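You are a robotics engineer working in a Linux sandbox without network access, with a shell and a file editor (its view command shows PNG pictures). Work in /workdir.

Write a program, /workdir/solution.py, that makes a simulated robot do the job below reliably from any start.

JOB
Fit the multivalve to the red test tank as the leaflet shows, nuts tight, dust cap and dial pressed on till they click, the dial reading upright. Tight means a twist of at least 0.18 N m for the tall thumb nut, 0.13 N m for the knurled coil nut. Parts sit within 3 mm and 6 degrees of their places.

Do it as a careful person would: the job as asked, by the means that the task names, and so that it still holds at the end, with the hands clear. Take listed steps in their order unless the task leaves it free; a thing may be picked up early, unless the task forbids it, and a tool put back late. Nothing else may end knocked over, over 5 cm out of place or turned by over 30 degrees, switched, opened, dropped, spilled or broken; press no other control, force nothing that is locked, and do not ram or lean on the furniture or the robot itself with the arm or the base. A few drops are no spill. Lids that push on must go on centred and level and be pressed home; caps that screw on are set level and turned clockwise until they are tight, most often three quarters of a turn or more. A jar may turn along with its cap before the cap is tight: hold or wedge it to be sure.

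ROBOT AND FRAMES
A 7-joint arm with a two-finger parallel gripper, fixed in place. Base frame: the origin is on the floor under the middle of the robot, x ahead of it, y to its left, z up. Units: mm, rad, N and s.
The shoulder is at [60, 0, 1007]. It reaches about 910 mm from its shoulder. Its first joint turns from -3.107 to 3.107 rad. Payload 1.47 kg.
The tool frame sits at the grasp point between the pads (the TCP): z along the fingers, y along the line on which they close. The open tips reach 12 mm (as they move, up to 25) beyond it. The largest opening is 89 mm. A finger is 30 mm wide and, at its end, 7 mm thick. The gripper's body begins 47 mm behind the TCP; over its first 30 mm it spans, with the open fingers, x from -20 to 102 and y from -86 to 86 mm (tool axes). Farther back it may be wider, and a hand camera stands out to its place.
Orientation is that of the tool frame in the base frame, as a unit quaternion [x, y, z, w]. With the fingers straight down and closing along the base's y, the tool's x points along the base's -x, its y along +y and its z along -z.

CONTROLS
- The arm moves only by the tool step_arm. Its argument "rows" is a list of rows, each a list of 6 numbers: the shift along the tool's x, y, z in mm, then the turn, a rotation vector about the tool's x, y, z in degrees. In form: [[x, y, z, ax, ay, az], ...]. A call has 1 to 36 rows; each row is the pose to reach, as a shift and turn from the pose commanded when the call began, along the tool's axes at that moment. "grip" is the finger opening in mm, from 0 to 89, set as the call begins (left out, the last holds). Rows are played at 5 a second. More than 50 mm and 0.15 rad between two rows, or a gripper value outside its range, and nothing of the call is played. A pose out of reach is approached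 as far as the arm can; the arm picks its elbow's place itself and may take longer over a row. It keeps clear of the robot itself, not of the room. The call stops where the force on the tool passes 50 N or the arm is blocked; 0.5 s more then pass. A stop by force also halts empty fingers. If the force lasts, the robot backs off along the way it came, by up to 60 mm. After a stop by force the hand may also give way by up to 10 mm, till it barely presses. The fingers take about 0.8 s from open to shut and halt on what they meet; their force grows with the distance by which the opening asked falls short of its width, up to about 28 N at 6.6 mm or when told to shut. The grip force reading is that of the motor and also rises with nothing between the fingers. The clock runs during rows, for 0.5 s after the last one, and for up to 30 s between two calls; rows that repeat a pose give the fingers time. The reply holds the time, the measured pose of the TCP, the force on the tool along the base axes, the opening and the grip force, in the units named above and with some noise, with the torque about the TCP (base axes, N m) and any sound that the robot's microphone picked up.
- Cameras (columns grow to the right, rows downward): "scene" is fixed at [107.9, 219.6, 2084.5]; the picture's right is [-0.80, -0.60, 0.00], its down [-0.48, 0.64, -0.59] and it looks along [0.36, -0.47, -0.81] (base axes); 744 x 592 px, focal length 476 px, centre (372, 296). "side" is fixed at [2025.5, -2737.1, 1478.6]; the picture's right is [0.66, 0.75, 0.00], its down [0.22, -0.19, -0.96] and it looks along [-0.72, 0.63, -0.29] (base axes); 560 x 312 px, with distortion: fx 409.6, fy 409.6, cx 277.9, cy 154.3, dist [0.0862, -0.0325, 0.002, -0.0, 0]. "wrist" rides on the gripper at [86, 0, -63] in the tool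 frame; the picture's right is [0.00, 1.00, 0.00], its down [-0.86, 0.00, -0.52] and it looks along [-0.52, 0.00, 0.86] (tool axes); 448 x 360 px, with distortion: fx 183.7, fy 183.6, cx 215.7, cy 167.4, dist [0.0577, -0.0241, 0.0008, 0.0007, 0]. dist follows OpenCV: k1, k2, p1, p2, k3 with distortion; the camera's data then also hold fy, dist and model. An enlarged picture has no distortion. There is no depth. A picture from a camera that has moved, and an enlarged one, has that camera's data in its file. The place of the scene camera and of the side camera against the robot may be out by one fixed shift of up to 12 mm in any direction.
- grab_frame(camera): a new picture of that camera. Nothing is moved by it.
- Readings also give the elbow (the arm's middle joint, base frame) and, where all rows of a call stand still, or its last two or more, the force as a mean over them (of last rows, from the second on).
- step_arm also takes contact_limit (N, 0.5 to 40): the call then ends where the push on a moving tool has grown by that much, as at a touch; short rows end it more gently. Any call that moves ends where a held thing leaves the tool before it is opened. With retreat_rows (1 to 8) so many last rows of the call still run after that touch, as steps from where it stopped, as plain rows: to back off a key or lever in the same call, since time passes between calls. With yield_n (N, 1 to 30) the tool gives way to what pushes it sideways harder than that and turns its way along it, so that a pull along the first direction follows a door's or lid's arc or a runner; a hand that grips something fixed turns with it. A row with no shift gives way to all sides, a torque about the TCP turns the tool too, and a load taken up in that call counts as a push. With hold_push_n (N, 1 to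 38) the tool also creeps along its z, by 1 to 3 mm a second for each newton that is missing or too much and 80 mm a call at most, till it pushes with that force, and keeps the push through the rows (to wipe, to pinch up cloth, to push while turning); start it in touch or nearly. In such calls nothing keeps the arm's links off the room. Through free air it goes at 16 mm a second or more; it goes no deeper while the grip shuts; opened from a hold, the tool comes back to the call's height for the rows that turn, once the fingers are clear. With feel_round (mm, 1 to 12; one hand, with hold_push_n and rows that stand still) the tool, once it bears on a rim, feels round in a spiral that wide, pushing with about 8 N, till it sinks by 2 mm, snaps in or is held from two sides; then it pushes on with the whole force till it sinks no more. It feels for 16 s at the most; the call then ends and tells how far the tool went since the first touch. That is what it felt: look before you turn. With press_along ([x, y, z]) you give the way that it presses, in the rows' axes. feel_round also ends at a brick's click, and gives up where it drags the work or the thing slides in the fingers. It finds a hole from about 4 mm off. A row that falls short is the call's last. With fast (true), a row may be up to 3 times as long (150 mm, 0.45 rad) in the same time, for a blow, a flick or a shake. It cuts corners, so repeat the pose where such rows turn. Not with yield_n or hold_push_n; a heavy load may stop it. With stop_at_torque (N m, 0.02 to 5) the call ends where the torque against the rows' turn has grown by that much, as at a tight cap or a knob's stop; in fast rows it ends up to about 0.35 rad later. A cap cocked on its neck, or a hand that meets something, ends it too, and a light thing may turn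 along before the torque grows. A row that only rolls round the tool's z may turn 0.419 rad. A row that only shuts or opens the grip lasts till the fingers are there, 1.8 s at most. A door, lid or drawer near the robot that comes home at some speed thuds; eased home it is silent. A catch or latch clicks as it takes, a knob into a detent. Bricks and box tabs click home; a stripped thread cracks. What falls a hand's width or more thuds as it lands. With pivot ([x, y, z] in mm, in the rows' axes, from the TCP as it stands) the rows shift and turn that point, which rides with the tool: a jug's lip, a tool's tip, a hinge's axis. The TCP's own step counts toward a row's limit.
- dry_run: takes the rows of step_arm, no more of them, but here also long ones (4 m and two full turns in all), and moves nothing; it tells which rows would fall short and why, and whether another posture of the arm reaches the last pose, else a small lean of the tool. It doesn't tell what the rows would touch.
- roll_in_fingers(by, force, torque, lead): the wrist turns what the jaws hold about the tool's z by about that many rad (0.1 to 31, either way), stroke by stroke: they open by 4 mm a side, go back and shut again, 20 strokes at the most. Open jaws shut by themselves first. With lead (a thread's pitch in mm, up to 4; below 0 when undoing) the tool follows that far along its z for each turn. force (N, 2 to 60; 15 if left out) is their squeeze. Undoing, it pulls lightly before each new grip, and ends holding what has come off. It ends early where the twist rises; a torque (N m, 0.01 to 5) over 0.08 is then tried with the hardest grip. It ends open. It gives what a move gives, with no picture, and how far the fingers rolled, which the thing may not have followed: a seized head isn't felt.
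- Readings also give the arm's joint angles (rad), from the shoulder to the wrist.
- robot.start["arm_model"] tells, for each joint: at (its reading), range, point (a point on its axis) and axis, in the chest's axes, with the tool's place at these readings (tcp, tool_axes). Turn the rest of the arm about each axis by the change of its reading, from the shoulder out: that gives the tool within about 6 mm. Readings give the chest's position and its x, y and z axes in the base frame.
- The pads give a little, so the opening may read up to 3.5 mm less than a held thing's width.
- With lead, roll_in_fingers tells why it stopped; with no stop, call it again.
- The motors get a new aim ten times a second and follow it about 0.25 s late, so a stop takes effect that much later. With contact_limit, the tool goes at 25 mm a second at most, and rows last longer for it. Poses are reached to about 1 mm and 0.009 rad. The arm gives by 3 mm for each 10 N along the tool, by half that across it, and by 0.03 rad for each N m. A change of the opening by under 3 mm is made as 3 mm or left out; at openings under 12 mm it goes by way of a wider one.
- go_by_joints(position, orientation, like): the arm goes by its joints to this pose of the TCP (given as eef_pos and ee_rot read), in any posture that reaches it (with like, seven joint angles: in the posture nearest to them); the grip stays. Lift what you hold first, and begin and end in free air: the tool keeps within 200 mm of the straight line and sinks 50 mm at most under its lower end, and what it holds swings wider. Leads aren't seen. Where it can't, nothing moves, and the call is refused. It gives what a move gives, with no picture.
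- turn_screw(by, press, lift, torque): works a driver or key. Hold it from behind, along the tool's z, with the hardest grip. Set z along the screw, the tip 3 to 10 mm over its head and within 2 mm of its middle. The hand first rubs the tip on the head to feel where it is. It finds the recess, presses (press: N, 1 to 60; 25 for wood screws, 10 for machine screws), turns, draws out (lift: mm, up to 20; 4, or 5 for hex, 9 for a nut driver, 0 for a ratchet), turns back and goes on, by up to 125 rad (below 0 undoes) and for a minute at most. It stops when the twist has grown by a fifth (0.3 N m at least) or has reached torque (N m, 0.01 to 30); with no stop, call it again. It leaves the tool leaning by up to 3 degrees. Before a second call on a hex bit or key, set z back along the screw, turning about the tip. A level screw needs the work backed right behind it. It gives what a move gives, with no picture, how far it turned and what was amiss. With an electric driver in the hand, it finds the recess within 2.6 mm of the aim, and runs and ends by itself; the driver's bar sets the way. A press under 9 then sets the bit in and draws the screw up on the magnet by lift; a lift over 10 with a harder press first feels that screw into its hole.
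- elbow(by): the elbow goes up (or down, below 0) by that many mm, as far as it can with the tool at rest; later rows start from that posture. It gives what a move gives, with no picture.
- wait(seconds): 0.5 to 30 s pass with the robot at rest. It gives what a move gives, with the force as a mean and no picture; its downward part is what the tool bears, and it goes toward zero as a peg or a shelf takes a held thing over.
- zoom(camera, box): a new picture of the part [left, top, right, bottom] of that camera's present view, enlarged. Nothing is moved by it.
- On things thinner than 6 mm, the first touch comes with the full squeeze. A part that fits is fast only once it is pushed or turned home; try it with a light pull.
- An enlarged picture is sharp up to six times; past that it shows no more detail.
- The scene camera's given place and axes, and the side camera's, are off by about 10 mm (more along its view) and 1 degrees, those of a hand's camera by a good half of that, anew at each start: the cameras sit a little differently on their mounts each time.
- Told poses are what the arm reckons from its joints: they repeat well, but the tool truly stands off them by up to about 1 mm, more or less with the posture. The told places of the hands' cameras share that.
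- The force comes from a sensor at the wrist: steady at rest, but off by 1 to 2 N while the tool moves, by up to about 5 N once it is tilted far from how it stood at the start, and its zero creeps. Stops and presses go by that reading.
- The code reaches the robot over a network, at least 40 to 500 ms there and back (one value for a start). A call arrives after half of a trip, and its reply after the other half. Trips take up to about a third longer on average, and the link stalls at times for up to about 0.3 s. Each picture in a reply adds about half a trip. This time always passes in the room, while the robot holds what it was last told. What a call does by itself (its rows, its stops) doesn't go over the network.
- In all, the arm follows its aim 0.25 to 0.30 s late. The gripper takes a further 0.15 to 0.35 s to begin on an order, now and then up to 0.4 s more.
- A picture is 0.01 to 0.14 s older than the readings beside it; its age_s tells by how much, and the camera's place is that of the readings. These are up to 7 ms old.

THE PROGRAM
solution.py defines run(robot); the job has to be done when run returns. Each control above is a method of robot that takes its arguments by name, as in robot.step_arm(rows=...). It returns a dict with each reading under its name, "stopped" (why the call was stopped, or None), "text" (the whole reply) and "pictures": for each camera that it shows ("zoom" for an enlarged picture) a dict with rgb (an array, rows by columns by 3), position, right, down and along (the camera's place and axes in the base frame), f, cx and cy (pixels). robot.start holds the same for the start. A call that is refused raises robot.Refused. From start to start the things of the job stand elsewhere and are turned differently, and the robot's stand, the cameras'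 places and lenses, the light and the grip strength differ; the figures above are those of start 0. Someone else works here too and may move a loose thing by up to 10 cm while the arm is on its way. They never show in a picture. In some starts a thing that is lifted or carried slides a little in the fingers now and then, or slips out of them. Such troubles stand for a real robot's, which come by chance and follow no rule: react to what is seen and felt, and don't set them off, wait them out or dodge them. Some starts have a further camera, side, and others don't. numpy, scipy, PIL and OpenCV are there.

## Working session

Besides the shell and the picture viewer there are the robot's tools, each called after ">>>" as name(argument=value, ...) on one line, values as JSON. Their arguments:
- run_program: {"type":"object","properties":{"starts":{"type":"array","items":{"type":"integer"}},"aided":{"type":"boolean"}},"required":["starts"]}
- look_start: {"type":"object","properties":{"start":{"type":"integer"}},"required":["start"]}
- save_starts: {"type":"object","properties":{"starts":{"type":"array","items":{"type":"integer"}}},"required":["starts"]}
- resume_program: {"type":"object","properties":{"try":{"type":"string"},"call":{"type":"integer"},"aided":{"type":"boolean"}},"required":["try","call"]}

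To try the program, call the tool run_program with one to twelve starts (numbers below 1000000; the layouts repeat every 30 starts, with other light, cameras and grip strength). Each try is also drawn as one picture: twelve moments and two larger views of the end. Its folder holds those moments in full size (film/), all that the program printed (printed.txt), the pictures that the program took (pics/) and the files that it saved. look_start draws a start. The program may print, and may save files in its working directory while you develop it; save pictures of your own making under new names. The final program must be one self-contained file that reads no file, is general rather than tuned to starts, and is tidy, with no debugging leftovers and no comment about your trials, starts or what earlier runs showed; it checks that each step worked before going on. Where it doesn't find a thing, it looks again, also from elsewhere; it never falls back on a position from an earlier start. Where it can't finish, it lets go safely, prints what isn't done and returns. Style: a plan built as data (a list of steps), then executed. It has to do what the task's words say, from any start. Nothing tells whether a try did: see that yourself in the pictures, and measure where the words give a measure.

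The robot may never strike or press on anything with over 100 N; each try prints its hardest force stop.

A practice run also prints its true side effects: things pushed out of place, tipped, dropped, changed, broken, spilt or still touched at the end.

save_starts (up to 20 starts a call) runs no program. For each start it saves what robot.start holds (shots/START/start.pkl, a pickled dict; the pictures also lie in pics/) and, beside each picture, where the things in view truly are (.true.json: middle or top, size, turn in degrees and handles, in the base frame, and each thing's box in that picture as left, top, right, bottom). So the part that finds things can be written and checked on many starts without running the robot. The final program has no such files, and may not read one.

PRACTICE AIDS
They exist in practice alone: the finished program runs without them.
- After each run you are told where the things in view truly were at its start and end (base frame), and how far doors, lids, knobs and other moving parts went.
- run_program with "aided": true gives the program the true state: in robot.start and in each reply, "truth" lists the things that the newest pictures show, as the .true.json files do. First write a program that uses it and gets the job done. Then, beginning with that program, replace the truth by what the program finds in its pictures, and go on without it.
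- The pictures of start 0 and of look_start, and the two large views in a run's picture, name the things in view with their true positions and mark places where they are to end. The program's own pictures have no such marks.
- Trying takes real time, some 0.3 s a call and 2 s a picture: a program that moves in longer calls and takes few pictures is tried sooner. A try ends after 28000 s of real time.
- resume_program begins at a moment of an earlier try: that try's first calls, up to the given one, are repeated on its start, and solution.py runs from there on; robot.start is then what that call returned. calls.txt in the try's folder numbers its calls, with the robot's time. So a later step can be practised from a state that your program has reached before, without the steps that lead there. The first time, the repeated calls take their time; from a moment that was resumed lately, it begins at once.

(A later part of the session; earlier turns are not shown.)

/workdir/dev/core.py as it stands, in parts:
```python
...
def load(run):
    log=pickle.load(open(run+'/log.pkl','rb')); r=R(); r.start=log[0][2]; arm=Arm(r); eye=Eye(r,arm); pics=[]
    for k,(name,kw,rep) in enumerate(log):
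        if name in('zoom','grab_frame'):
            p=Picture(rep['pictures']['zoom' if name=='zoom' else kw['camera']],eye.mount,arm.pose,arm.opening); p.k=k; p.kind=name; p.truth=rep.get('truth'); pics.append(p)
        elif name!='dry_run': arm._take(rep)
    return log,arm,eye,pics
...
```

```bash
cd /workdir && cat src/85_hand.py src/99_plan.py
```

```text
# ---------------------------------------------------------------- taking and setting down

class Hand:
    """Takes parts up and sets them down, and knows how the held part sits in the fingers."""

    def __init__(self, arm, eye, bench, planner):
        self.arm, self.eye, self.bench, self.planner = arm, eye, bench, planner
        self.part = self.held = None
        self.width = 0.0
        self.failed = []

    @property
    def part_pose(self):
        return self.arm.pose @ self.held

    def opening_for(self, tool, width, solids, spares):
        """The widest of the openings, given as spares over the width, that there is room for."""
        for opening in np.minimum(width + np.array(spares), 89):
            if self.bench.clearance(tool[None], opening, solids, width=width)[0][0] > 3.5:
                break
        return opening

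    def way_out(self, tool, part):
        """Poses that take the open fingers from the tool's pose up until they are clear of the part."""
        up = unit(Z - tool[:3, 1] * tool[2, 1])
        tips = apply(tool, [(x, y, 25) for x in (-15, 15) for y in (-12, 12)])
        rise = apply(part.pose, hull_of(part.shape))[:, 2].max() + 7 - tips[:, 2].min()
        poses = shift(np.outer(np.linspace(0.2, 1, 5), up * max(rise, 10) / up[2])) @ tool
        return self.arm.leaning(poses, (0, 0, 20), FULL_STRETCH - 2)

    def close_up(self, kind, pose):
        return self.eye.close(middle_of(kind.shape, pose), radius_of(kind.shape) + 12)

    def reach_round(self, part, kind, grasp, width):
        """Brings the open fingers round a part; tells whether there was a way to it."""
        arm, bench = self.arm, self.bench
        tool, solids = part.pose @ grasp, bench.solids(part)
        if any(length(miss[:3]) < 6 and length(miss[3:]) < 0.25 for miss in (gap(old, tool) for old in self.failed)):
            return False
        opening = self.opening_for(tool, width, solids, (12,) if kind is SEAL else (16, 12, 9, 6))
        way = self.way_out(tool, part)
        room, _ = bench.clearance(np.array([tool, *way]), opening, solids)
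        if room.min() < min(room[0] - 1, 1):
            return False
        arm.grip(opening)
        if not bench.travel(way[-1]) or not arm.reaches([tool]):
            return False
        fit = locate(self.close_up(kind, part.pose), part.shape, part.pose, grid(0.75, 3.75, 3.75, 0),
                     resting_slack(kind, part.pose), solids)
        if fit.quality < 0.33:
            raise Setback(f"the {kind.name} is no longer where it was seen")
        part.pose = fit.pose
        tool = part.pose @ grasp
        arm.go(self.way_out(tool, part)[-1:])
        touched = arm.lower(raised(tool, -2.7), 2.0, 9) if kind is SEAL else arm.lower(tool, 4.0, 4.5)
        if touched and length(place(arm.pose) - place(tool)) > 3:
            self.failed.append(tool)
            raise Setback(f"something is in the way to the {kind.name}")
        return True

    def take(self, part, move):
        """Grips a part and lifts it off; tells whether there was a way to it."""
        arm, kind = self.arm, part.kind
        if not self.reach_round(part, kind, move.grasp, move.width):
            return False
        opening = arm.opening
        arm.grip(0)
        if abs(arm.opening + 0.4 - move.width) > 3:
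            self.failed.append(arm.pose)
            arm.grip(opening)
            raise Setback(f"the {kind.name} did not come between the fingers")
        miss = gap(arm.pose, part.pose @ move.grasp)[:3]
        self.part, self.width, self.held = part, move.width, shift(miss * (1, 0, 1)) @ inverse(move.grasp)
        self.bench.things.remove(part)
        arm.go([raised(arm.aim, 68 if kind is BODY else 6)], stride=12)
        return True

    def look(self, picture):
        """Measures anew how the held part sits, for it may have slid along the pads."""
        kind, tool, solids = self.part.kind, picture.tool, self.bench.solids()
        pose = tool @ self.held
        pivot = apply(pose, (0, 0, np.mean(kind.band)))

        def fit(start, play):
            return refine([picture], kind.shape, start, (2, 0.6, play, 0.015, 0.07, 0.015), solids, (1.5, 1, 0.7, 0.6),
                          put_at(tool, apply(start, (0, 0, np.mean(kind.band)))))

        turned = swung(pose, np.outer(np.arange(-30, 31, 5) * DEG, tool[:3, 1]), pivot)
        tries = search([picture], kind.shape, turned, grid(1.5, 12, 0, 12) @ tool[:3, :3].T, 1.5, solids, keep=3)
        stayed, slid = fit(pose, 0.6), max((fit(start, 2.5) for _, start in tries), key=lambda fit: fit.evidence)
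        best = slid if slid.evidence > 1.15 * stayed.evidence + 3 else stayed
        if best.quality > 0.3:
            self.held = inverse(tool) @ (dial_turned(picture, best.pose, 6) if kind is GAUGE else best.pose)

    def tool_for(self, pose):
        """The tool's pose that has the held part at a pose, leant about the part where the reach needs it."""
        return self.arm.leaning((pose @ inverse(self.held))[None], place(self.held), FULL_STRETCH - 2)[0]

    def carry(self, station, height):
        """Brings the held part to a height over the station; returns the spin with which it arrives."""
        arm, bench, kind = self.arm, self.bench, self.part.kind
        spins = SPINS[:1] if kind.keyed and station.final or kind is BODY else SPINS
        tools = station.pose @ spins @ inverse(self.held)
        costs = self.planner.rate(tools[None], self.width, station, bench.solids())[0]
        costs += 0.3 * length(gap(arm.aim, tools)[:, 3:])
        if station.threaded:
            costs += np.abs(wrap(arm.bearing(place(tools)) - yaw_of(tools)) + 1.0)
        for k in np.argsort(costs)[:6]:
            end = self.tool_for(raised(station.pose @ spins[k], height))
            if np.isfinite(costs[k]) and bench.travel(end, apply(self.held, hull_of(kind.shape))):
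                return spins[k]
        raise Setback(f"there is no way to carry the {kind.name}")

    def set_down(self, station):
        """Puts the held part at the station and returns it."""
        arm, kind = self.arm, self.part.kind
        height = 66 if kind is BODY else 12
        pose = station.pose @ self.carry(station, height)
        self.look(self.close_up(kind, self.part_pose))
        arm.go([self.tool_for(raised(pose, height - 3))])
        arm.lower(self.tool_for(raised(pose, -4)), 2.5, 8)
        return self.let_go(put_at(pose, np.r_[place(self.part_pose)[:2], place(pose)[2]]))

    def let_go(self, pose):
        """Leaves the held part at a pose, draws the hand off it and returns it."""
        arm, part = self.arm, self.part
        arm.grip(self.opening_for(arm.pose, self.width, self.bench.solids(), (8,) if part.kind is SEAL else (12, 9, 6)))
        part.pose, self.part = pose, None
        self.bench.things.append(part)
        arm.go(self.way_out(arm.aim, part), stride=12)
        return part


# ---------------------------------------------------------------- the plan

@dataclass(frozen=True)
class Step:
    """One step of the leaflet.

    seat is the part's place in the valve's frame. entry is the height over the seat at which the part
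    first meets what it goes on, rest the height at which it stays until it is pressed or screwed home.
    """
    name: str
    kind: Kind
    seat: tuple
    entry: float
    rest: float
    click: bool = False
    twist: float = 0.0


PLAN = (
    Step("seal ring round the collar", SEAL, (0, 0, -VALVE_SEAT), entry=4.0, rest=3.0),
    Step("multivalve on the studs", BODY, (0, 0, 0), entry=54.0, rest=0.0),
    Step("first thumb nut tight", NUT, (STUDS[0], 0, 0), entry=7.0, rest=5.3, twist=0.18),
    Step("second thumb nut tight", NUT, (STUDS[1], 0, 0), entry=7.0, rest=5.3, twist=0.18),
    Step("dust cap clicked on", CAP, (*FILLER, 11.0), entry=9.5, rest=1.2, click=True),
    Step("dial clicked on upright", GAUGE, (*DIAL_BOSS, 14.8), entry=5.6, rest=1.2, click=True),
    Step("coil on its post", MAGNET, (*COIL_POST, 6.5), entry=33.5, rest=0.4),
    Step("coil nut tight", KNOB, (*COIL_POST, 33.5), entry=6.5, rest=5.5, twist=0.13),
)


def station_of(step, seat):
    if step.twist:
        return Station(seat, step.entry + 3, final=True, threaded=True)
    return Station(raised(seat, step.rest), step.entry + 10 - step.rest, final=True)


class Fitter:
    """Carries out the steps of the plan and checks each of them."""

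    def __init__(self, robot):
        self.arm = arm = Arm(robot)
        self.eye = eye = Eye(robot, arm)
        self.bench = bench = Bench(arm, find_tank(arm, eye))
        self.scout = Scout(arm, eye, bench, [step.kind for step in PLAN])
        self.planner = Planner(arm, bench)
        self.hand = Hand(arm, eye, bench, self.planner)
        self.base = bench.things[0]
        self.mounted = {}
        self.stray = None
        self.scout.overview()

    def valve_on(self, pose):
        """The valve's frame for a pose of the base, which is the tank until the valve is on."""
        return pose if self.base.shape is VALVE else raised(pose, VALVE_SEAT)

    def seat_of(self, step):
        return self.valve_on(self.base.pose) @ shift(step.seat)

    def sight_seat(self, step, picture, part, pose):
        """The step's seat as the picture shows it, with the step's part at the given pose."""
        base = self.base
        others = self.bench.solids(base, part) + [(part.shape, pose)]
        fit = refine([picture], base.shape, base.pose, (1.5, 1.5, 0.7, 0.005, 0.005, 0.01), others, (2, 1.2, 0.8, 0.6))
        return self.valve_on(fit.pose if fit.quality > 0.3 else base.pose) @ shift(step.seat)

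    def seat_picture(self, step, height):
        point = place(self.seat_of(step)) + Z * (height + step.kind.height) / 2
        return self.eye.close(point + 0.2 * (place(self.base.pose) - point), 100 if step.kind is BODY else 55)

    def take(self, part, goal, direct=True):
        """Takes the part in the best way there is; returns the station that the grasp is meant for."""
        for move in islice(self.planner.moves(part, goal, direct), 10):
            if self.hand.take(part, move):
                return move.station
        raise Setback(f"there is no way to take the {part.kind.name}")

    def lay_out(self):
        """Moves those parts away from the tank that the valve and its fittings would shut in."""
        bench, scout = self.bench, self.scout
        scout.search()
        for index, step in list(enumerate(PLAN))[2:]:
            fittings = [Thing(earlier.kind.shape, self.seat_of(earlier)) for earlier in PLAN[1:index]]
            for part in bench.parts([step.kind]):
                if length(part.middle - place(bench.tank)) > 180:
                    continue
                now = self.planner.costs_to_take(part).min()
                bench.things += fittings
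                later = self.planner.costs_to_take(part).min()
                bench.things = [thing for thing in bench.things if thing not in fittings]
                if later > now + 3:
                    self.arm.grip(0)
                    part = scout.inspect(part)
                    if part is None:
                        raise Setback(f"the {step.kind.name} is no longer where it was seen")
                    self.hand.set_down(self.take(part, station_of(step, self.seat_of(step)), direct=False))
                    break

    def fetch(self, step):
        """Gets the step's part into a grasp that can mount it, setting it down on the way if need be."""
        goal = station_of(step, self.seat_of(step))
        part, self.stray = self.stray or self.scout.find(step.kind), None
        for _ in range(5):
            station = self.take(part, goal)
            if station is goal:
                return
            part = self.hand.set_down(station)
        raise Setback(f"the {step.kind.name} could not be brought into a good grasp")

    def line_up(self, step, spin, height):
        """Corrects the held part's place over its seat by eye; returns the seat."""
        arm, hand = self.arm, self.hand
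        for _ in range(3):
            picture = self.seat_picture(step, height)
            hand.look(picture)
            seat = self.sight_seat(step, picture, hand.part, hand.part_pose)
            if step.twist and between(axis(hand.held), -Z) > 5 * DEG:
                raise Setback(f"the {step.kind.name} has turned in the fingers")
            tool = hand.tool_for(raised(seat @ spin, height))
            miss = gap(arm.pose, tool)
            arm.go([tool])
            if length(miss[:3]) < 3 and length(miss[3:]) < 3 * DEG:
                break
        return seat

    def thread_catches(self, zero):
        """Gives the held nut a first turn, then tries it with a light pull."""
        arm = self.arm
        arm.push(4.0, zero)
        nut, start = self.hand.part_pose, arm.aim
        stroke = min(2.6, 2.7 - arm.reply["joint angles"][6])
        turns = swung(start, np.outer(np.linspace(0, stroke, 20), -axis(nut)), place(nut))
        arm.step([*turns, turns[-1]], loaded=True, stop_at_torque=0.15)
        arm.step([raised(arm.pose, 2.2)] * 3, loaded=True)
        caught = arm.force[2] - zero[2] < -3
        arm.step([raised(arm.aim, -2.2)] * 2, loaded=True)
        return caught

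    def mount(self, step):
        """Puts the held part on its seat and lets it go."""
        arm, hand = self.arm, self.hand
        station = station_of(step, self.seat_of(step))
        self.arm.sounds.clear()
        for _ in range(3):
            spin = hand.carry(station, step.entry + 10 - (place(station.pose) - place(self.seat_of(step)))[2])
            seat = self.line_up(step, spin, step.entry + 10)
            tool = hand.tool_for(raised(seat @ spin, step.entry + 2.5))
            arm.go([tool], stride=5)
            arm.trim(tool)
            zero = arm.force
            end = raised(arm.aim, step.rest - step.entry - 6)
            arm.lower(end, 3.0, 9)
            for feel in (False, True):
                if feel:
                    down = (-arm.pose[2, :3]).round(3).tolist()
                    arm.call("step_arm", rows=[[0] * 6] * 3, hold_push_n=6, feel_round=3, press_along=down)
                    arm.call("step_arm", rows=[[0] * 6] * 5, hold_push_n=1, press_along=down)
                height = (place(hand.part_pose) - place(seat))[2]
                if self.thread_catches(zero) if step.twist else height < step.rest + 1.4:
                    part = hand.let_go(raised(self.seat_of(step), step.rest))
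                    part.kind, self.mounted[step] = None, part
                    self.scout.wanted.remove(step.kind)
                    return
            arm.go([hand.tool_for(raised(seat @ inverse(seat) @ hand.part_pose, step.entry + 10 - height))], stride=10)
        raise Setback(f"the {step.kind.name} does not go on")

    def check(self, step, height):
        """Makes sure by eye that the step's part sits at that height over its seat."""
        kind, part = step.kind, self.mounted[step]
        for side in (None, 0.0, 2.1, -2.1):
            seat = self.seat_of(step)
            if side is not None and not self.scout.visit(place(seat) + 10 * Z, 60, 170, 30 * DEG, side, without=[part]):
                continue
            picture = self.seat_picture(step, height)
            seat = self.sight_seat(step, picture, part, raised(seat, height))
            fit = locate(picture, kind.shape, raised(seat, height), grid(0.75, 3, 3, 1.5),
                         (2, 2, 1.5, 0.04, 0.04, 0.05 * (kind in (BODY, MAGNET))), self.bench.solids(part))
            pose = dial_turned(picture, fit.pose, 12) if kind is GAUGE else fit.pose
            error = gap(raised(seat, height), pose)
            if fit.quality > 0.33 and length(error[:3]) < 2.5 and length(error[3:]) < 4 * DEG:
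                part.pose = self.seat_of(step) @ inverse(seat) @ pose
                return
        del self.mounted[step]
        self.scout.wanted.append(kind)
        part.kind, part.pose = kind, pose
        if fit.quality > 0.33:
            self.stray = part
        else:
            self.bench.things.remove(part)
            self.scout.forget(place(seat))
        raise Setback(f"the {kind.name} does not sit right")

    def press(self, step):
        """Presses the part with the shut fingertips until it clicks."""
        arm, bench, part = self.arm, self.bench, self.mounted[step]
        top = shift(apply(part.pose, (0, 0, step.kind.height)))
        tools = arm.leaning(top @ pointing_down(circle(24)) @ shift(0, 0, 10 - tip_reach(0) - 20), (0, 0, 34), EASY_STRETCH)
        costs = self.planner.rate(raised(tools, -10)[None], 0.0, Station(top, 10), bench.solids(part))[0]
        costs += 0.3 * length(gap(arm.aim, tools)[:, 3:])
        arm.grip(0)
        tool = next((tools[k] for k in np.argsort(costs)[:6] if np.isfinite(costs[k]) and bench.travel(tools[k])), None)
        if tool is None:
            raise Setback(f"there is no way to press the {step.kind.name}")
        arm.trim(tool)
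        zero = arm.force
        arm.lower(raised(arm.aim, -14), 3.0, 8)
        for force in (8, 15, 21, 27, 32, 37, 41, 43):
            if not arm.heard("snap", "click"):
                arm.push(force, zero)
        arm.step([raised(arm.pose, 0.3)] * 2, loaded=True)
        arm.go(self.hand.way_out(raised(arm.aim, 5), part))
        if not arm.heard("snap", "click"):
            raise Setback(f"the {step.kind.name} did not click")

    def screw(self, step):
        """Runs the nut down its thread, then twists it until the wrist measures more than is asked."""
        arm, kind, part = self.arm, step.kind, self.mounted[step]
        grasps, station = grasps_of(kind), station_of(step, self.seat_of(step))
        tools = station.pose @ grasps.tools
        costs = grasps.costs + self.planner.rate(tools, grasps.widths, station, self.bench.solids(part), grasps.final)
        costs += 0.5 * length(gap(arm.aim, tools.reshape(-1, 4, 4))[:, 3:]).reshape(costs.shape)
        part.pose = raised(station.pose, (place(part.pose) - place(station.pose))[2])
        for k in np.argsort(costs, axis=None)[:8]:
            grasp = inverse(station.pose) @ self.planner.within_reach(tools.reshape(-1, 4, 4)[k][None], station)[0]
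            if np.isfinite(costs.flat[k]) and self.hand.reach_round(part, kind, grasp, 2 * kind.radius):
                break
        else:
            raise Setback(f"there is no way to turn the {kind.name}")
        arm.trim(part.pose @ grasp)
        twist = 0.0
        for _ in range(4):
            if arm.call("roll_in_fingers", by=20.0, force=15, torque=round(1.4 * step.twist, 3), lead=1.0):
                part.pose = station.pose
                twist = self.twist_home(1.2 * step.twist)
                if twist > 1.2 * step.twist:
                    break
        arm.go(self.hand.way_out(arm.aim, part), stride=12)
        if twist <= 1.2 * step.twist:
            raise Setback(f"the {kind.name} is not tight")

    def twist_home(self, wanted):
        """Turns the nut between the fingers in small steps up to a twist; returns the twist reached."""
        arm = self.arm
        opening, zero, twist = arm.opening, arm.torque, 0.0
        arm.step([arm.aim] * 2, grip=0.0, loaded=True)
        for _ in range(6):
            if twist <= wanted:
                arm.step([arm.aim @ turn(Z * 0.03)] * 3, loaded=True)
                twist = (zero - arm.torque) @ axis(arm.pose)
        arm.step([arm.aim] * 2, grip=opening, loaded=True)
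        return twist

    def carry_out(self, step):
        if step not in self.mounted:
            if step is PLAN[0]:
                self.lay_out()
            self.fetch(step)
            self.mount(step)
        if step.click:
            self.check(step, step.rest)
            self.press(step)
        if step.twist:
            self.screw(step)
        self.check(step, 0.0)
        if step.kind is BODY:
            self.base = self.mounted[step]

    def recover(self):
        """Sets down what is still held, and brings the hand up."""
        arm, hand = self.arm, self.hand
        part = hand.part
        if part and abs(arm.opening - hand.width) > 4:
            self.scout.forget(place(arm.pose))
            hand.part = part = None
        if part:
            spots = self.planner.free_spots(place(arm.pose))
            rests = [pose for poses in resting_poses(part.kind)[::-1] for pose in poses]
            rests.sort(key=lambda pose: round(between(axis(pose), axis(hand.part_pose)), 1))
            stations = ([Station(part.pose, 70.0)] if part.kind is BODY
                        else [Station(shift(spot) @ pose) for spot in spots for pose in rests[:3]])
            for station in stations:
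                try:
                    hand.set_down(station)
                    break
                except Dropped:
                    raise
                except Setback:
                    continue
        else:
            arm.follow(arm.leaning(raised(arm.aim, np.arange(8.0, 49, 8)), (0, 0, 20), FULL_STRETCH - 2))

    def attempt(self, step):
        """Carries out a step, trying anew after each setback; tells whether it is done."""
        for _ in range(9):
            try:
                self.carry_out(step)
                print(f"Done: {step.name}.")
                return True
            except (Setback, self.arm.robot.Refused) as setback:
                print(f"Setback: {setback}.")
            for _ in range(2):
                try:
                    self.recover()
                    break
                except (Setback, self.arm.robot.Refused) as setback:
                    print(f"Setback: {setback}.")
        return False

    def stand_clear(self):
        self.scout.visit(place(self.bench.tank), 100, 300)


def run(robot):
    try:
        fitter = Fitter(robot)
    except Setback as setback:
        print(f"Nothing is done: {setback}.")
        return
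    for index, step in enumerate(PLAN):
        if not fitter.attempt(step):
            print("Not done:", ", ".join(step.name for step in PLAN[index:]))
            break
    fitter.stand_clear()
```

```bash
cd /workdir && head -c 11000 runs/028_start5/printed.txt; echo; ls runs/028_start5; cat dev/core.py | head -80; cat dev/show.py; cat dev/pr.sh
```

```text
[16 t30]   see [32, 150] [('coil', 1, 2.2), ('coil', 0, 1.53)]
[17 t30]   see [223, -141] [('dust cap', 1, 2.06), ('dust cap', -1, 1.84)]
[18 t30]   see [-80, -127] [('dial', 1, 2.11), ('thumb nut', 1, 1.01)]
[19 t30]   see [154, -116] [('seal ring', 1, 1.77), ('seal ring', 1, 1.33)]
[19 t30]   see [136, -115] [('ring stand', 1, 1.52)]
[20 t30]   see [-152, 103] [('thumb nut', 0, 1.84), ('thumb nut', 1, 1.12)]
[21 t30]   see [56, -165] [('thumb nut', 0, 1.82), ('thumb nut', 1, 1.07)]
[22 t30]   see [90, -31] [('dial', 0, 1.44), ('coil nut', 0, 1.26)]
[23 t30]   see [39, -90] []
[23 t30] ===== seal ring round the collar real 48
[25 t48] visit [-102, -28] 250 True
[27 t48]   see [-129, -63] [('coil nut', 1, 1.78), ('thumb nut', -1, 1.37)]
[30 t62] visit [136, -115] 170 True
[32 t62]   see [136, -115] [('seal ring', 1, 1.75), ('dial', 0, 1.34)]
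[32 t62]   see [139, -116] []
[32 t62] take seal ring [139, -116] lean 0 w12 -> goal
[37 t69]   reach_round q0.61 n272 [-0.5   1.75  0.11  0.79  0.46  0.  ]
[39 t72]   lower True left [-0.12 -0.47  1.71] dF [0.1 0.  0.2]
[41 t75]   took 11.5
[44 t79]   in hand [ 2.38  0.05 -3.  ] [0.3  0.05 0.  ] q0.60
[44 t79]   base q0.69 n97 [ 1.01  0.47  0.12 -0.01  0.01  0.  ]
[46 t80]   in hand [-0.29  0.14 -0.  ] [ 0.08  0.62 -0.  ] q0.60
[46 t80]   base q0.71 n95 [ 1.07  0.17  0.11 -0.01  0.    0.  ]
[50 t85]   trim [-0.14 -0.11 -0.23 -0.08  0.1  -0.11]
[51 t87]   lower True left [0.1  0.28 7.3 ] dF [-0.3 -0.2  0.6]
   !! 52 step_arm ['the tool went since the first touch: [-9.5, 2.8, 0.0]']
[52 t97]   call step_arm {'hold_push_n': 6, 'feel_round': 3}  [529.  121.  839.8] [-1.11 -0.88  6.01]
[53 t99]   call step_arm {'hold_push_n': 1}  [527.  124.5 839.8] [ 0.24 -1.19  1.8 ]
Setback: there is no way to carry the seal ring.
[57 t104]   in hand [-0.61 -0.33 -0.17] [-0.18 -0.08  0.  ] q0.60
[59 t107]   lower False left [-0.07 -0.37 -0.3 ] dF [-0.3  0.   0. ]
[61 t110]   let go [-15, -169]
[64 t121] visit [-15, -169] 170 True
[66 t121]   see [13, -94] [('coil nut', 1, 0.78), ('coil nut', 0, 0.77)]
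[67 t121]   see [-3, -94] [('coil nut', 1, 0.68), ('dial', -1, 0.59)]
[68 t121]   see [-84, -212] []
[69 t121]   see [-81, -130] [('dial', 1, 2.14), ('thumb nut', 0, 1.2)]
[70 t121]   see [59, -166] [('thumb nut', 0, 1.74), ('thumb nut', -1, 0.95)]
[71 t121]   see [-15, -169] [('seal ring', 1, 1.99), ('seal ring', 1, 1.71)]
[71 t121]   see [-17, -170] []
[71 t121] take seal ring [-17, -170] lean 0 w12 -> goal
[76 t135]   reach_round q0.68 n274 [0.02 0.85 0.14 0.63 0.4  0.  ]
[78 t138]   lower True left [-0.03  0.17  1.71] dF [ 0.  -0.1  0.2]
[80 t141]   took 11.2
[83 t146]   in hand [ 0.54 -0.54 -0.37] [ 0.05 -0.04  0.  ] q0.64
[83 t146]   base q0.70 n123 [ 1.23 -0.15  0.25  0.02 -0.    0.03]
[85 t148]   trim [ 0.08 -0.32  0.07 -0.11 -0.11  0.06]
[86 t150]   lower True left [-0.21 -0.61  4.64] dF [0.2 0.4 0.3]
[88 t153]   let go [0, 0]
[89 t153]   base q0.82 n165 [ 0.07  0.7   0.37  0.07  0.02 -0.04]
[89 t153]   check q0.74 n274 [ 0.85 -1.68  1.4   0.09  0.22 -0.  ]
Done: seal ring round the collar.
[89 t153] ===== multivalve on the studs real 186
[92 t160] visit [213, 42] 230 True
[93 t160] take multivalve [213, 42] lean 7 w79 -> goal
[98 t167]   reach_round q0.68 n467 [-0.66  0.54  0.2  -0.21  0.69  0.06]
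[100 t173]   lower False left [0.22 0.54 0.97] dF [0.2 0.1 0.2]
[102 t177]   took 78.7
[105 t181]   in hand [ 0.88 -0.16 -1.75] [ 0.16  1.47 -0.06] q0.66
[105 t181]   base q0.79 n95 [ 0.31  0.44  0.04 -0.01  0.    0.22]
[109 t186]   trim [-0.06 -0.19  0.17  0.09  0.09 -0.15]
[110 t190]   lower True left [0.4  0.41 4.94] dF [ 0.3 -0.2  0.5]
[112 t194]   let go [4, 0]
[113 t194]   base q0.76 n44 [ 0.64  0.49 -0.06 -0.    0.01  0.  ]
[113 t194]   check q0.70 n459 [ 0.09  0.14  0.64 -0.37  0.72  0.24]
Done: multivalve on the studs.
[113 t194] ===== first thumb nut tight real 229
[116 t201] visit [-155, 106] 170 True
[118 t201]   see [-155, 106] [('thumb nut', 0, 1.85), ('thumb nut', -1, 1.26)]
[118 t201] take thumb nut [-151, 102] lean 37 w25 -> ([-159, 119], 1)
[123 t210]   reach_round q0.74 n211 [ 0.07  1.54 -1.88  0.32 -0.02 -0.  ]
[125 t214]   lower False left [ 0.17 -0.68 -0.05] dF [-0.3 -0.5  1.4]
[127 t216]   took 25.5
[130 t220]   in hand [-2.32 -0.65  3.55] [-0.02 17.78 -0.02] q0.79
[132 t224]   lower False left [0.08 0.16 0.34] dF [ 0.1 -0.1 -0.1]
[134 t228]   let go [-159, 119]
[134 t228] take thumb nut [-159, 119] lean 0 w25 -> goal
[139 t232]   reach_round q0.27 n274 [-0.24 -0.57 -0.   -0.14 -0.01 -0.  ]
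Setback: the thumb nut is no longer where it was seen.
[143 t242] visit [63, -167] 170 True
[145 t242]   see [15, -93] [('coil nut', 0, 0.86), ('coil nut', 1, 0.69)]
[146 t242]   see [0, -93] [('dial', 0, 0.9), ('coil nut', 1, 0.5)]
[147 t242]   see [63, -167] [('thumb nut', 0, 1.86), ('thumb nut', 1, 1.2)]
[147 t242] take thumb nut [63, -167] lean 0 w25 -> ([16, -169], 0)
[152 t253]   reach_round q0.64 n291 [ 0.06  1.81 -0.44  0.34  0.12  0.  ]
[154 t256]   lower False left [ 0.07 -0.34  0.58] dF [0.1 0.1 0.2]
[156 t259]   took 25.2
[159 t263]   in hand [-0.37 -0.12  0.11] [0.   0.04 0.12] q0.72
[161 t266]   lower True left [-0.04 -0.14  4.17] dF [ 0.   0.5 -0.2]
[163 t269]   let go [33, -169]
[163 t269] take thumb nut [33, -169] lean 38 w25 -> ([33, -169], 1)
[168 t273]   reach_round q0.74 n211 [-0.02 -0.42 -1.23  0.16 -0.18  0.  ]
[170 t277]   lower False left [-0.33 -0.04 -0.7 ] dF [-0.2 -0.2  0. ]
[172 t280]   took 25.5
[175 t285]   in hand [-0.67  0.02  0.02] [0.   0.65 0.  ] q0.74
[177 t288]   lower True left [0.06 0.12 1.77] dF [0.1 0.1 0.7]
[179 t292]   let go [33, -169]
[179 t292] take thumb nut [33, -169] lean 0 w25 -> goal
[184 t296]   reach_round q0.68 n275 [-2.13  1.    0.04  0.17 -0.27  0.  ]
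[186 t300]   lower False left [-0.64 -0.12 -0.68] dF [ 0.  -0.3  0.3]
[188 t303]   took 25.5
[191 t309]   in hand [-0.36 -0.92  0.19] [ 0.28 -0.01 -0.  ] q0.70
[191 t309]   base q0.70 n256 [ 0.1   0.33 -0.25  0.03 -0.02  0.16]
[196 t314]   trim [-0.17  0.21  0.11 -0.21 -0.   -0.21]
[197 t316]   lower True left [0.59 0.49 3.45] dF [0.1 0.2 0.8]
[198 t318]   push 4.0 [0.93 0.12 2.54] z 875.9
[201 t325]   catches False [ 0.22 -0.02 -0.12]
   !! 202 step_arm ['the tool went since the first touch: [1.5, 0.9, -1.5]', 'stopped in row 3: it sank and bears again, or is held from two sides; the commanded pose is now the measured one']
[202 t332]   call step_arm {'hold_push_n': 6, 'feel_round': 3} stopped in row 3: it sank and bears again, or is held from t [478.  140.9 875.1] [-0.35  0.4   5.66]
[203 t334]   call step_arm {'hold_push_n': 1}  [478.  140.9 875.1] [-0.53 -0.07  1.43]
[204 t335]   push 4.0 [-0.57 -0.22  3.11] z 875.1
[207 t342]   catches False [ 1.81  0.16 -1.92]
Setback: the arm did not get through: it fell short.
   !! 210 step_arm ['stopped in row 3: the held thing left the tool; the commanded pose is now the measured one']
Setback: the part slipped out of the fingers.
[214 t353] visit [-114, -4] 250 True
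[217 t357] visit [-24, -96] 250 True
[219 t357]   see [-99, 82] [('thumb nut', 0, 1.06), ('thumb nut', -1, 0.76)]
[220 t357]   see [-46, -92] []
[221 t357]   see [25, -90] [('coil nut', 1, 0.72), ('dial', 0, 0.68)]
[222 t357]   see [-8, -91] [('thumb nut', 0, 0.84), ('thumb nut', 1, 0.48)]
[224 t364] visit [-94, 80] 250 True
[227 t368] visit [26, -92] 250 True
[229 t368]   see [-124, 66] [('thumb nut', 0, 0.92), ('dial', 0, 0.64)]
[230 t368]   see [-148, 94] [('thumb nut', 0, 0.62), ('thumb nut', -1, 0.53)]
[231 t368]   see [17, -91] [('dial', 0, 0.86), ('coil nut', 0, 0.86)]
[232 t368]   see [-4, -91] [('coil nut', 0, 0.84), ('dial', -1, 0.6)]
[233 t368]   see [-20, -90] [('coil nut', 1, 0.86), ('thumb nut', 0, 0.78)]
[235 t379] visit [-130, 72] 250 True
[238 t383] visit [-32, -90] 250 True
[240 t383]   see [-96, 78] [('dial', 0, 0.79), ('thumb nut', 1, 0.73)]
[241 t383]   see [22, -91] [('thumb nut', 0, 0.9), ('dial', 0, 0.77)]
[242 t383]   see [-19, -90] [('coil nut', 1, 0.54), ('thumb nut', 0, 0.42)]
[244 t391] visit [-96, 76] 250 True
[247 t395] visit [20, -92] 250 True
[249 t395]   see [-122, 67] [('thumb nut', 0, 0.99), ('thumb nut', 1, 0.69)]
[250 t395]   see [-154, 103] [('coil nut', 0, 0.92), ('thumb nut', 0, 0.66)]
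[251 t395]   see [18, -91] [('thumb nut', 0, 0.85), ('coil nut', 1, 0.72)]
[252 t395]   see [-5, -91] [('coil nut', 1, 0.78), ('thumb nut', 0, 0.77)]
[253 t395]   see [-21, -90] [('thumb nut', 0, 0.83), ('coil nut', 1, 0.8)]
[255 t405] visit [-128, 74] 250 True
[257 t405]   see [-168, 114] [('thumb nut', 1, 1.65), ('thumb nut', -1, 1.01)]
[259 t411] visit [-34, -90] 250 True
[261 t411]   see [-95, 78] [('dial', 0, 0.77), ('thumb nut', 1, 0.71)]
[262 t411]   see [23, -91] [('thumb nut', 0, 0.9), ('dial', 0, 0.8)]
[263 t411]   see [-19, -90] [('thumb nut', 0, 0.87), ('coil nut', 1, 0.57)]
[265 t418] visit [-94, 76] 250 True
[268 t423] visit [22, -90] 250 True
[270 t423]   see [-124, 65] [('thumb nut', 0, 0.78), ('dial', 0, 0.68)]
[271 t423]   see [18, -91] [('coil nut', 1, 0.76), ('coil nut', 0, 0.72)]
[272 t423]   see [-2, -91] [('coil nut', 1, 0.87), ('thumb nut', 0, 0.85)]
[273 t423]   see [-20, -90] [('thumb nut', 0, 0.77), ('dial', -1, 0.62)]
[275 t432] visit [-122, 64] 250 True
[278 t436] visit [-32, -90] 250 True
[280 t436]   see [-96, 78] [('dial', 0, 0.78), ('thumb nut', 1, 0.69)]
[281 t436]   see [22, -91] [('thumb nut', 0, 0.89), ('coil nut', 1, 0.69)]
[282 t436]   see [-13, -90] [('thumb nut', 0, 0.58), ('coil nut', 1, 0.45)]
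[284 t443] visit [-96, 76] 250 True
[287 t447] visit [20, -92] 250 True
[289 t447]   see [-122, 67] [('thumb nut', 0, 0.85), ('thumb nut', 1, 0.72)]
[290 t447]   see [-151, 100] [('coil nut', 0, 1.02), ('thumb nut', -1, 0.93)]
[291 t447]   see [16, -91] [('dial', 0, 1.08), ('coil nut', 1, 0.69)]
[292 t447]   see [-7, -91] [('thumb nut', 0, 0.91), ('coil nut', 1, 0.69)]
[293 t447]   see [-21, -90] [('thumb nut', 0, 0.94), ('dial', -1, 0.64)]
[295 t457] visit [-128, 74] 250 True
[297 t457]   see [-168, 114] [('thumb nut', 1, 1.68), ('thumb nut', -1, 1.12)]
[299 t463] visit [-34, -90] 250 True
[301 t463]   see [-95, 79] [('thumb nut', 0, 0.94), ('dial', 0, 0.76)]
[302 t463]   see [22, -91] [('thumb nut', 0, 0.89), ('coil nut', 1, 0.62)]
[303 t463]   see [-20, -90] [('thumb nut', 0, 0.75), ('coil nut', 1, 0.53)]
[305 t470] visit [-94, 76] 250 True
[308 t474] visit [20, -92] 250 True
[310 t474]   see [-122, 67] [('thumb nut', 0, 0.81), ('thumb nut', 1, 0.67)]
[311 t474]   see [-151, 98] [('thumb nut', 0, 0.75), ('thumb nut', -1, 0.45)]
[312 t474]   see [16, -91] [('thumb nut', 0, 0.92), ('dial', -1, 0.54)]
[313 t474]   see [-7, -91] [('thumb nut', 0, 0.78), ('coil nut', 1, 0.77)]
[314 t474]   see [-21, -90] [('thumb nut', 0, 0.83), ('dial', -1, 0.67)]
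[316 t485] visit [-126, 70] 250 True
[319 t489] visit [-34, -90] 250 True
[321 t489]   see [-95, 79] [('thumb nut', 0, 0.94), ('dial', 0, 0.75)]
[322 t489]   see [23, -91] [('thumb nut', 0, 0.92), ('dial', 0, 0.8)]
[323 t489]   see [-20, -90] [('thumb nut'
calls.txt
film
film.png
printed.txt
solution.py
state0.pkl
state1.pkl
state2.pkl
import glob,os
_src=''.join(open(f).read() for f in sorted(glob.glob('/workdir/src/*.py')))
exec(compile(_src,'core_src','exec'))
import pickle
from PIL import Image, ImageDraw
def tool_of(d):
    T=np.eye(4); T[:3,3]=d['tool'][0]; T[:3,:3]=d['tool'][1]; return T
def overlay(pic,items,others=(),zoom=1,spacing=1.5):
    im=cv2.resize(pic.rgb,None,fx=zoom,fy=zoom,interpolation=cv2.INTER_CUBIC).copy()
    for shape,pose in items:
        _,px,_=visible_edges(pic,shape,pose,others,spacing)
        for u,v in px: cv2.circle(im,(int(round((u+.5)*zoom-.5)),int(round((v+.5)*zoom-.5))),0 if zoom<2 else 1,(255,0,255),-1)
    return im
def sheet(ims,out,cols=4):
    h=max(i.shape[0] for i in ims); w=max(i.shape[1] for i in ims)
    W=np.zeros((h*((len(ims)+cols-1)//cols),w*cols,3),np.uint8)
    for k,i in enumerate(ims): W[(k//cols)*h:(k//cols)*h+i.shape[0],(k%cols)*w:(k%cols)*w+i.shape[1]]=i
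    Image.fromarray(W).save(out)
np.set_printoptions(precision=2,suppress=True,linewidth=160)
class R: pass
def load(run):
    log=pickle.load(open(run+'/log.pkl','rb')); r=R(); r.start=log[0][2]; arm=Arm(r); eye=Eye(r,arm); pics=[]
    for k,(name,kw,rep) in enumerate(log):
        if name in('zoom','grab_frame'):
            p=Picture(rep['pictures']['zoom' if name=='zoom' else kw['camera']],eye.mount,arm.pose,arm.opening); p.k=k; p.kind=name; p.truth=rep.get('truth'); pics.append(p)
        elif name!='dry_run': arm._take(rep)
    return log,arm,eye,pics
import json
def things_of(i): return json.load(open(f'/workdir/shots/{i}/pics/000_scene.true.json'))['things']
def true_tank(i):
    t=[o for o in things_of(i) if o['name']=='multivalve'][0]
    return shift(t['centre'][0],t['centre'][1],810)@turn(Z*t['yaw']*DEG)@shift(-213.5,-40,0)
NAME2SHAPE={'valve coil':COIL,'tall thumb nut':THUMB_NUT,'dust cap':DUST_CAP,'level dial':DIAL,'knurled coil nut':COIL_NUT}
def datasets():
    for run in sorted(glob.glob('/workdir/runs/02[67]_*')):
        m=pickle.load(open(run+'/meta.pkl','rb'))
        if len(m['looks'])<10: continue
        log,arm,eye,pics=load(run); eye.mount[:]=m['mount']
        yield run.split('start')[1],m,arm,eye,{p.k:p for p in pics}
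def true_pose(o,level):
    if o['tilt']>45: return shift(*o['centre'][:2],level+12.6)@turn(Z,o['yaw']*DEG+np.pi)@turn(Y,np.pi/2)@shift(0,0,-17.5)
    return shift(*o['centre'][:2],level)@turn(Z,o['yaw']*DEG)@shift(0,-2*(o['name']=='valve coil'),0)
NAME2KIND={'valve coil':MAGNET,'tall thumb nut':NUT,'dust cap':CAP,'level dial':GAUGE,'knurled coil nut':KNOB,'seal ring':SEAL,'multivalve':BODY}
def bench_of(m,arm):
    tank=m['tank']; bench=Bench(arm,tank)
    bench.add(VALVE, tank @ shift(210, 40, 0)); bench.add(VALVE_STAND, tank @ shift(210, 40, -70)); bench.add(RING_STAND, tank @ shift(145, -120, -70)); bench.add(LEAFLET,m['leaflet'])
    return bench
import sys,glob; sys.path.insert(0,'/workdir/dev')
from core import *
run=sorted(glob.glob('/workdir/runs/*'))[-1] if sys.argv[1]=='last' else glob.glob('/workdir/runs/'+sys.argv[1]+'*')[0]
log,arm,eye,pics=load(run)
a=int(sys.argv[2]) if len(sys.argv)>2 else 0
b=int(sys.argv[3]) if len(sys.argv)>3 else 10**6
ims=[]
for p in pics:
    if a<=p.k<=b:
        im=(255*(p.rgb/255.)**0.7).astype(np.uint8); cv2.putText(im,str(p.k),(4,16),0,0.55,(255,255,0),2); ims.append(im)
sheet(ims,'/tmp/a.png',int(sys.argv[4]) if len(sys.argv)>4 else 4)
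R=$(ls -d /workdir/runs/* | tail -1); grep -v '!!.*stopped in row' $R/printed.txt | sed 's/"stopped in row.*"//' | cut -c1-190 | head -${1:-30}
```

```bash
cd /workdir && grep -n -B7 -A3 'fell short' runs/028_start5/printed.txt | grep -v '  see ' | sed -n 14,60p | cut -c1-260; grep -c 'fell short' runs/028_start5/printed.txt; sed -n 205,212p runs/028_start5/calls.txt | cut -c1-300; python3 -c "
import json
for o in json.load(open('shots/5/pics/000_scene.true.json'))['things']: print({k:v for k,v in o.items() if k!='box'})"
```

```text
2908-[4846 t6219]   reach_round q0.67 n275 [ 0.36 -1.54  0.02  0.19 -0.22  0.  ]
2909-[4848 t6223]   lower False left [-0.22  0.19  0.26] dF [-0.2 -0.1  0.1]
2910-[4850 t6226]   took 24.9
2911:Setback: the arm did not get through: it fell short.
2912-[4857 t6242]   in hand [ 9.55 -0.09 -3.45] [ 0.02  9.74 -0.  ] q0.35
2913-[4859 t6246]   lower False left [0.13 0.43 1.38] dF [0.5 0.1 1.1]
2914-[4861 t6249]   let go [45, -169]
--
2930-[4895 t6304]   in hand [-2.56 -0.11  3.53] [-0.02 14.67 -0.02] q0.77
2931-[4897 t6308]   lower False left [0.04 0.46 0.1 ] dF [-0.2 -0.1  0.2]
2932-[4899 t6311]   let go [33, -168]
2933-[4899 t6311] take thumb nut [33, -168] lean 0 w25 -> goal
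2934-[4904 t6316]   reach_round q0.36 n279 [-4.48  0.64 -0.02  0.07 -0.09  0.  ]
2935-[4906 t6319]   lower False left [-0.02 -0.38  0.18] dF [-0.1  0.4  0. ]
2936-[4908 t6322]   took 24.9
2937:Setback: the arm did not get through: it fell short.
2938-[4915 t6341]   in hand [-10.12  -0.29   2.75] [  0.17 -30.84   0.05] q0.67
2939-[4917 t6345]   lower False left [ 0.19 -0.11  0.23] dF [ 0.1 -0.1  0. ]
2940-[4919 t6348]   let go [-159, 119]
--
4066-[6758 t8782] visit [-146, 100] 250 True
4067-[6761 t8787] visit [-157, 121] 170 True
4069-[6763 t8787] take thumb nut [-157, 121] lean 0 w25 -> goal
4070-[6768 t8794]   reach_round q0.65 n275 [ 0.21  0.17 -0.02  0.09 -0.2   0.  ]
4071-[6770 t8797]   lower False left [0.17 0.16 0.4 ] dF [ 0.  -0.1 -0.1]
4072-[6772 t8800]   took 25.5
4073:Setback: the arm did not get through: it fell short.
4074-[6779 t8817]   in hand [ 4.11 -0.84 -5.5 ] [ 0.18  2.31 -0.  ] q0.66
4075-[6781 t8821]   lower True left [ 0.55 -0.7   2.52] dF [-0.5  0.   1. ]
4076-[6783 t8824]   let go [-158, 118]
--
4084-[6793 t8828] take thumb nut [-158, 122] lean 0 w25 -> goal
4085-[6798 t8840]   reach_round q0.65 n275 [ 0.17 -0.77 -0.02  0.08 -0.19 -0.  ]
4086-[6800 t8844]   lower False left [-0.16  0.26 -0.2 ] dF [ 0.3 -0.2 -0.2]
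4087-[6802 t8846]   took 24.9
4088:Setback: the arm did not get through: it fell short.
4089-[6809 t8864]   in hand [11.57  0.1  -4.98] [-0.07  9.33  0.01] q0.40
4090-[6811 t8868]   lower True left [0.69 0.1  3.07] dF [-0.4 -0.2  1. ]
4091-[6813 t8871]   let go [-159, 119]
--
4104-[6838 t8905]   in hand [-0.53 -0.36 -0.17] [ 0.31 -1.23 -0.23] q0.79
4105-[6840 t8908]   lower True left [-0.65  0.51  4.89] dF [-0.3  0.   0.9]
4106-[6842 t8911]   let go [-160, 119]
4107-[6842 t8911] take thumb nut [-160, 119] lean 0 w25 -> goal
4108-[6847 t8916]   reach_round q0.66 n276 [ 1.17  0.78 -0.   -0.08  0.21  0.  ]
4109-[6849 t8920]   lower False left [ 0.2  -0.49 -0.04] dF [ 0.2 -0.1 -0.2]
4110-[6851 t8922]   took 25.5
7
205 339.8 s step_arm
206 341.1 s step_arm
207 342.1 s step_arm
208 343.3 s step_arm
209 343.4 s dry_run
210 344.6 s step_arm
211 346.6 s step_arm
212 347.7 s step_arm
{'name': 'seal ring', 'centre': [677.0, 23.0, 753.0], 'size': [56.0, 56.0, 5.0], 'yaw': -4.0, 'tilt': 0, 'foot_top_z': [751.0, 756.0]}
{'name': 'multivalve', 'centre': [754.0, 180.0, 799.0], 'size': [155.0, 80.0, 102.0], 'yaw': 0.0, 'tilt': 0, 'foot_top_z': [748.0, 850.0]}
{'name': 'valve coil', 'centre': [574.0, 287.0, 754.0], 'size': [28.0, 32.0, 27.0], 'yaw': -11.0, 'tilt': 0, 'foot_top_z': [740.0, 767.0]}
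{'name': 'tall thumb nut', 'centre': [389.0, 243.0, 753.0], 'size': [26.0, 26.0, 35.0], 'yaw': -124.0, 'tilt': 90, 'foot_top_z': [740.0, 766.0]}
{'name': 'tall thumb nut', 'centre': [600.0, -27.0, 753.0], 'size': [26.0, 26.0, 35.0], 'yaw': -109.0, 'tilt': 90, 'foot_top_z': [740.0, 766.0]}
{'name': 'dust cap', 'centre': [764.0, -3.0, 748.0], 'size': [22.0, 22.0, 16.0], 'yaw': -132.0, 'tilt': 0, 'foot_top_z': [740.0, 756.0]}
{'name': 'level dial', 'centre': [462.0, 9.0, 748.0], 'size': [37.0, 37.0, 16.0], 'yaw': 16.0, 'tilt': 0, 'foot_top_z': [740.0, 756.0]}
{'name': 'knurled coil nut', 'centre': [410.0, 76.0, 747.0], 'size': [23.0, 23.0, 15.0], 'yaw': 1.0, 'tilt': 0, 'foot_top_z': [740.0, 755.0]}
{'name': 'multivalve leaflet', 'centre': [550.0, 448.0, 873.0], 'size': [420.0, 193.0, 265.0], 'yaw': -2.0, 'tilt': 0, 'foot_top_z': [740.0, 1005.0]}
```

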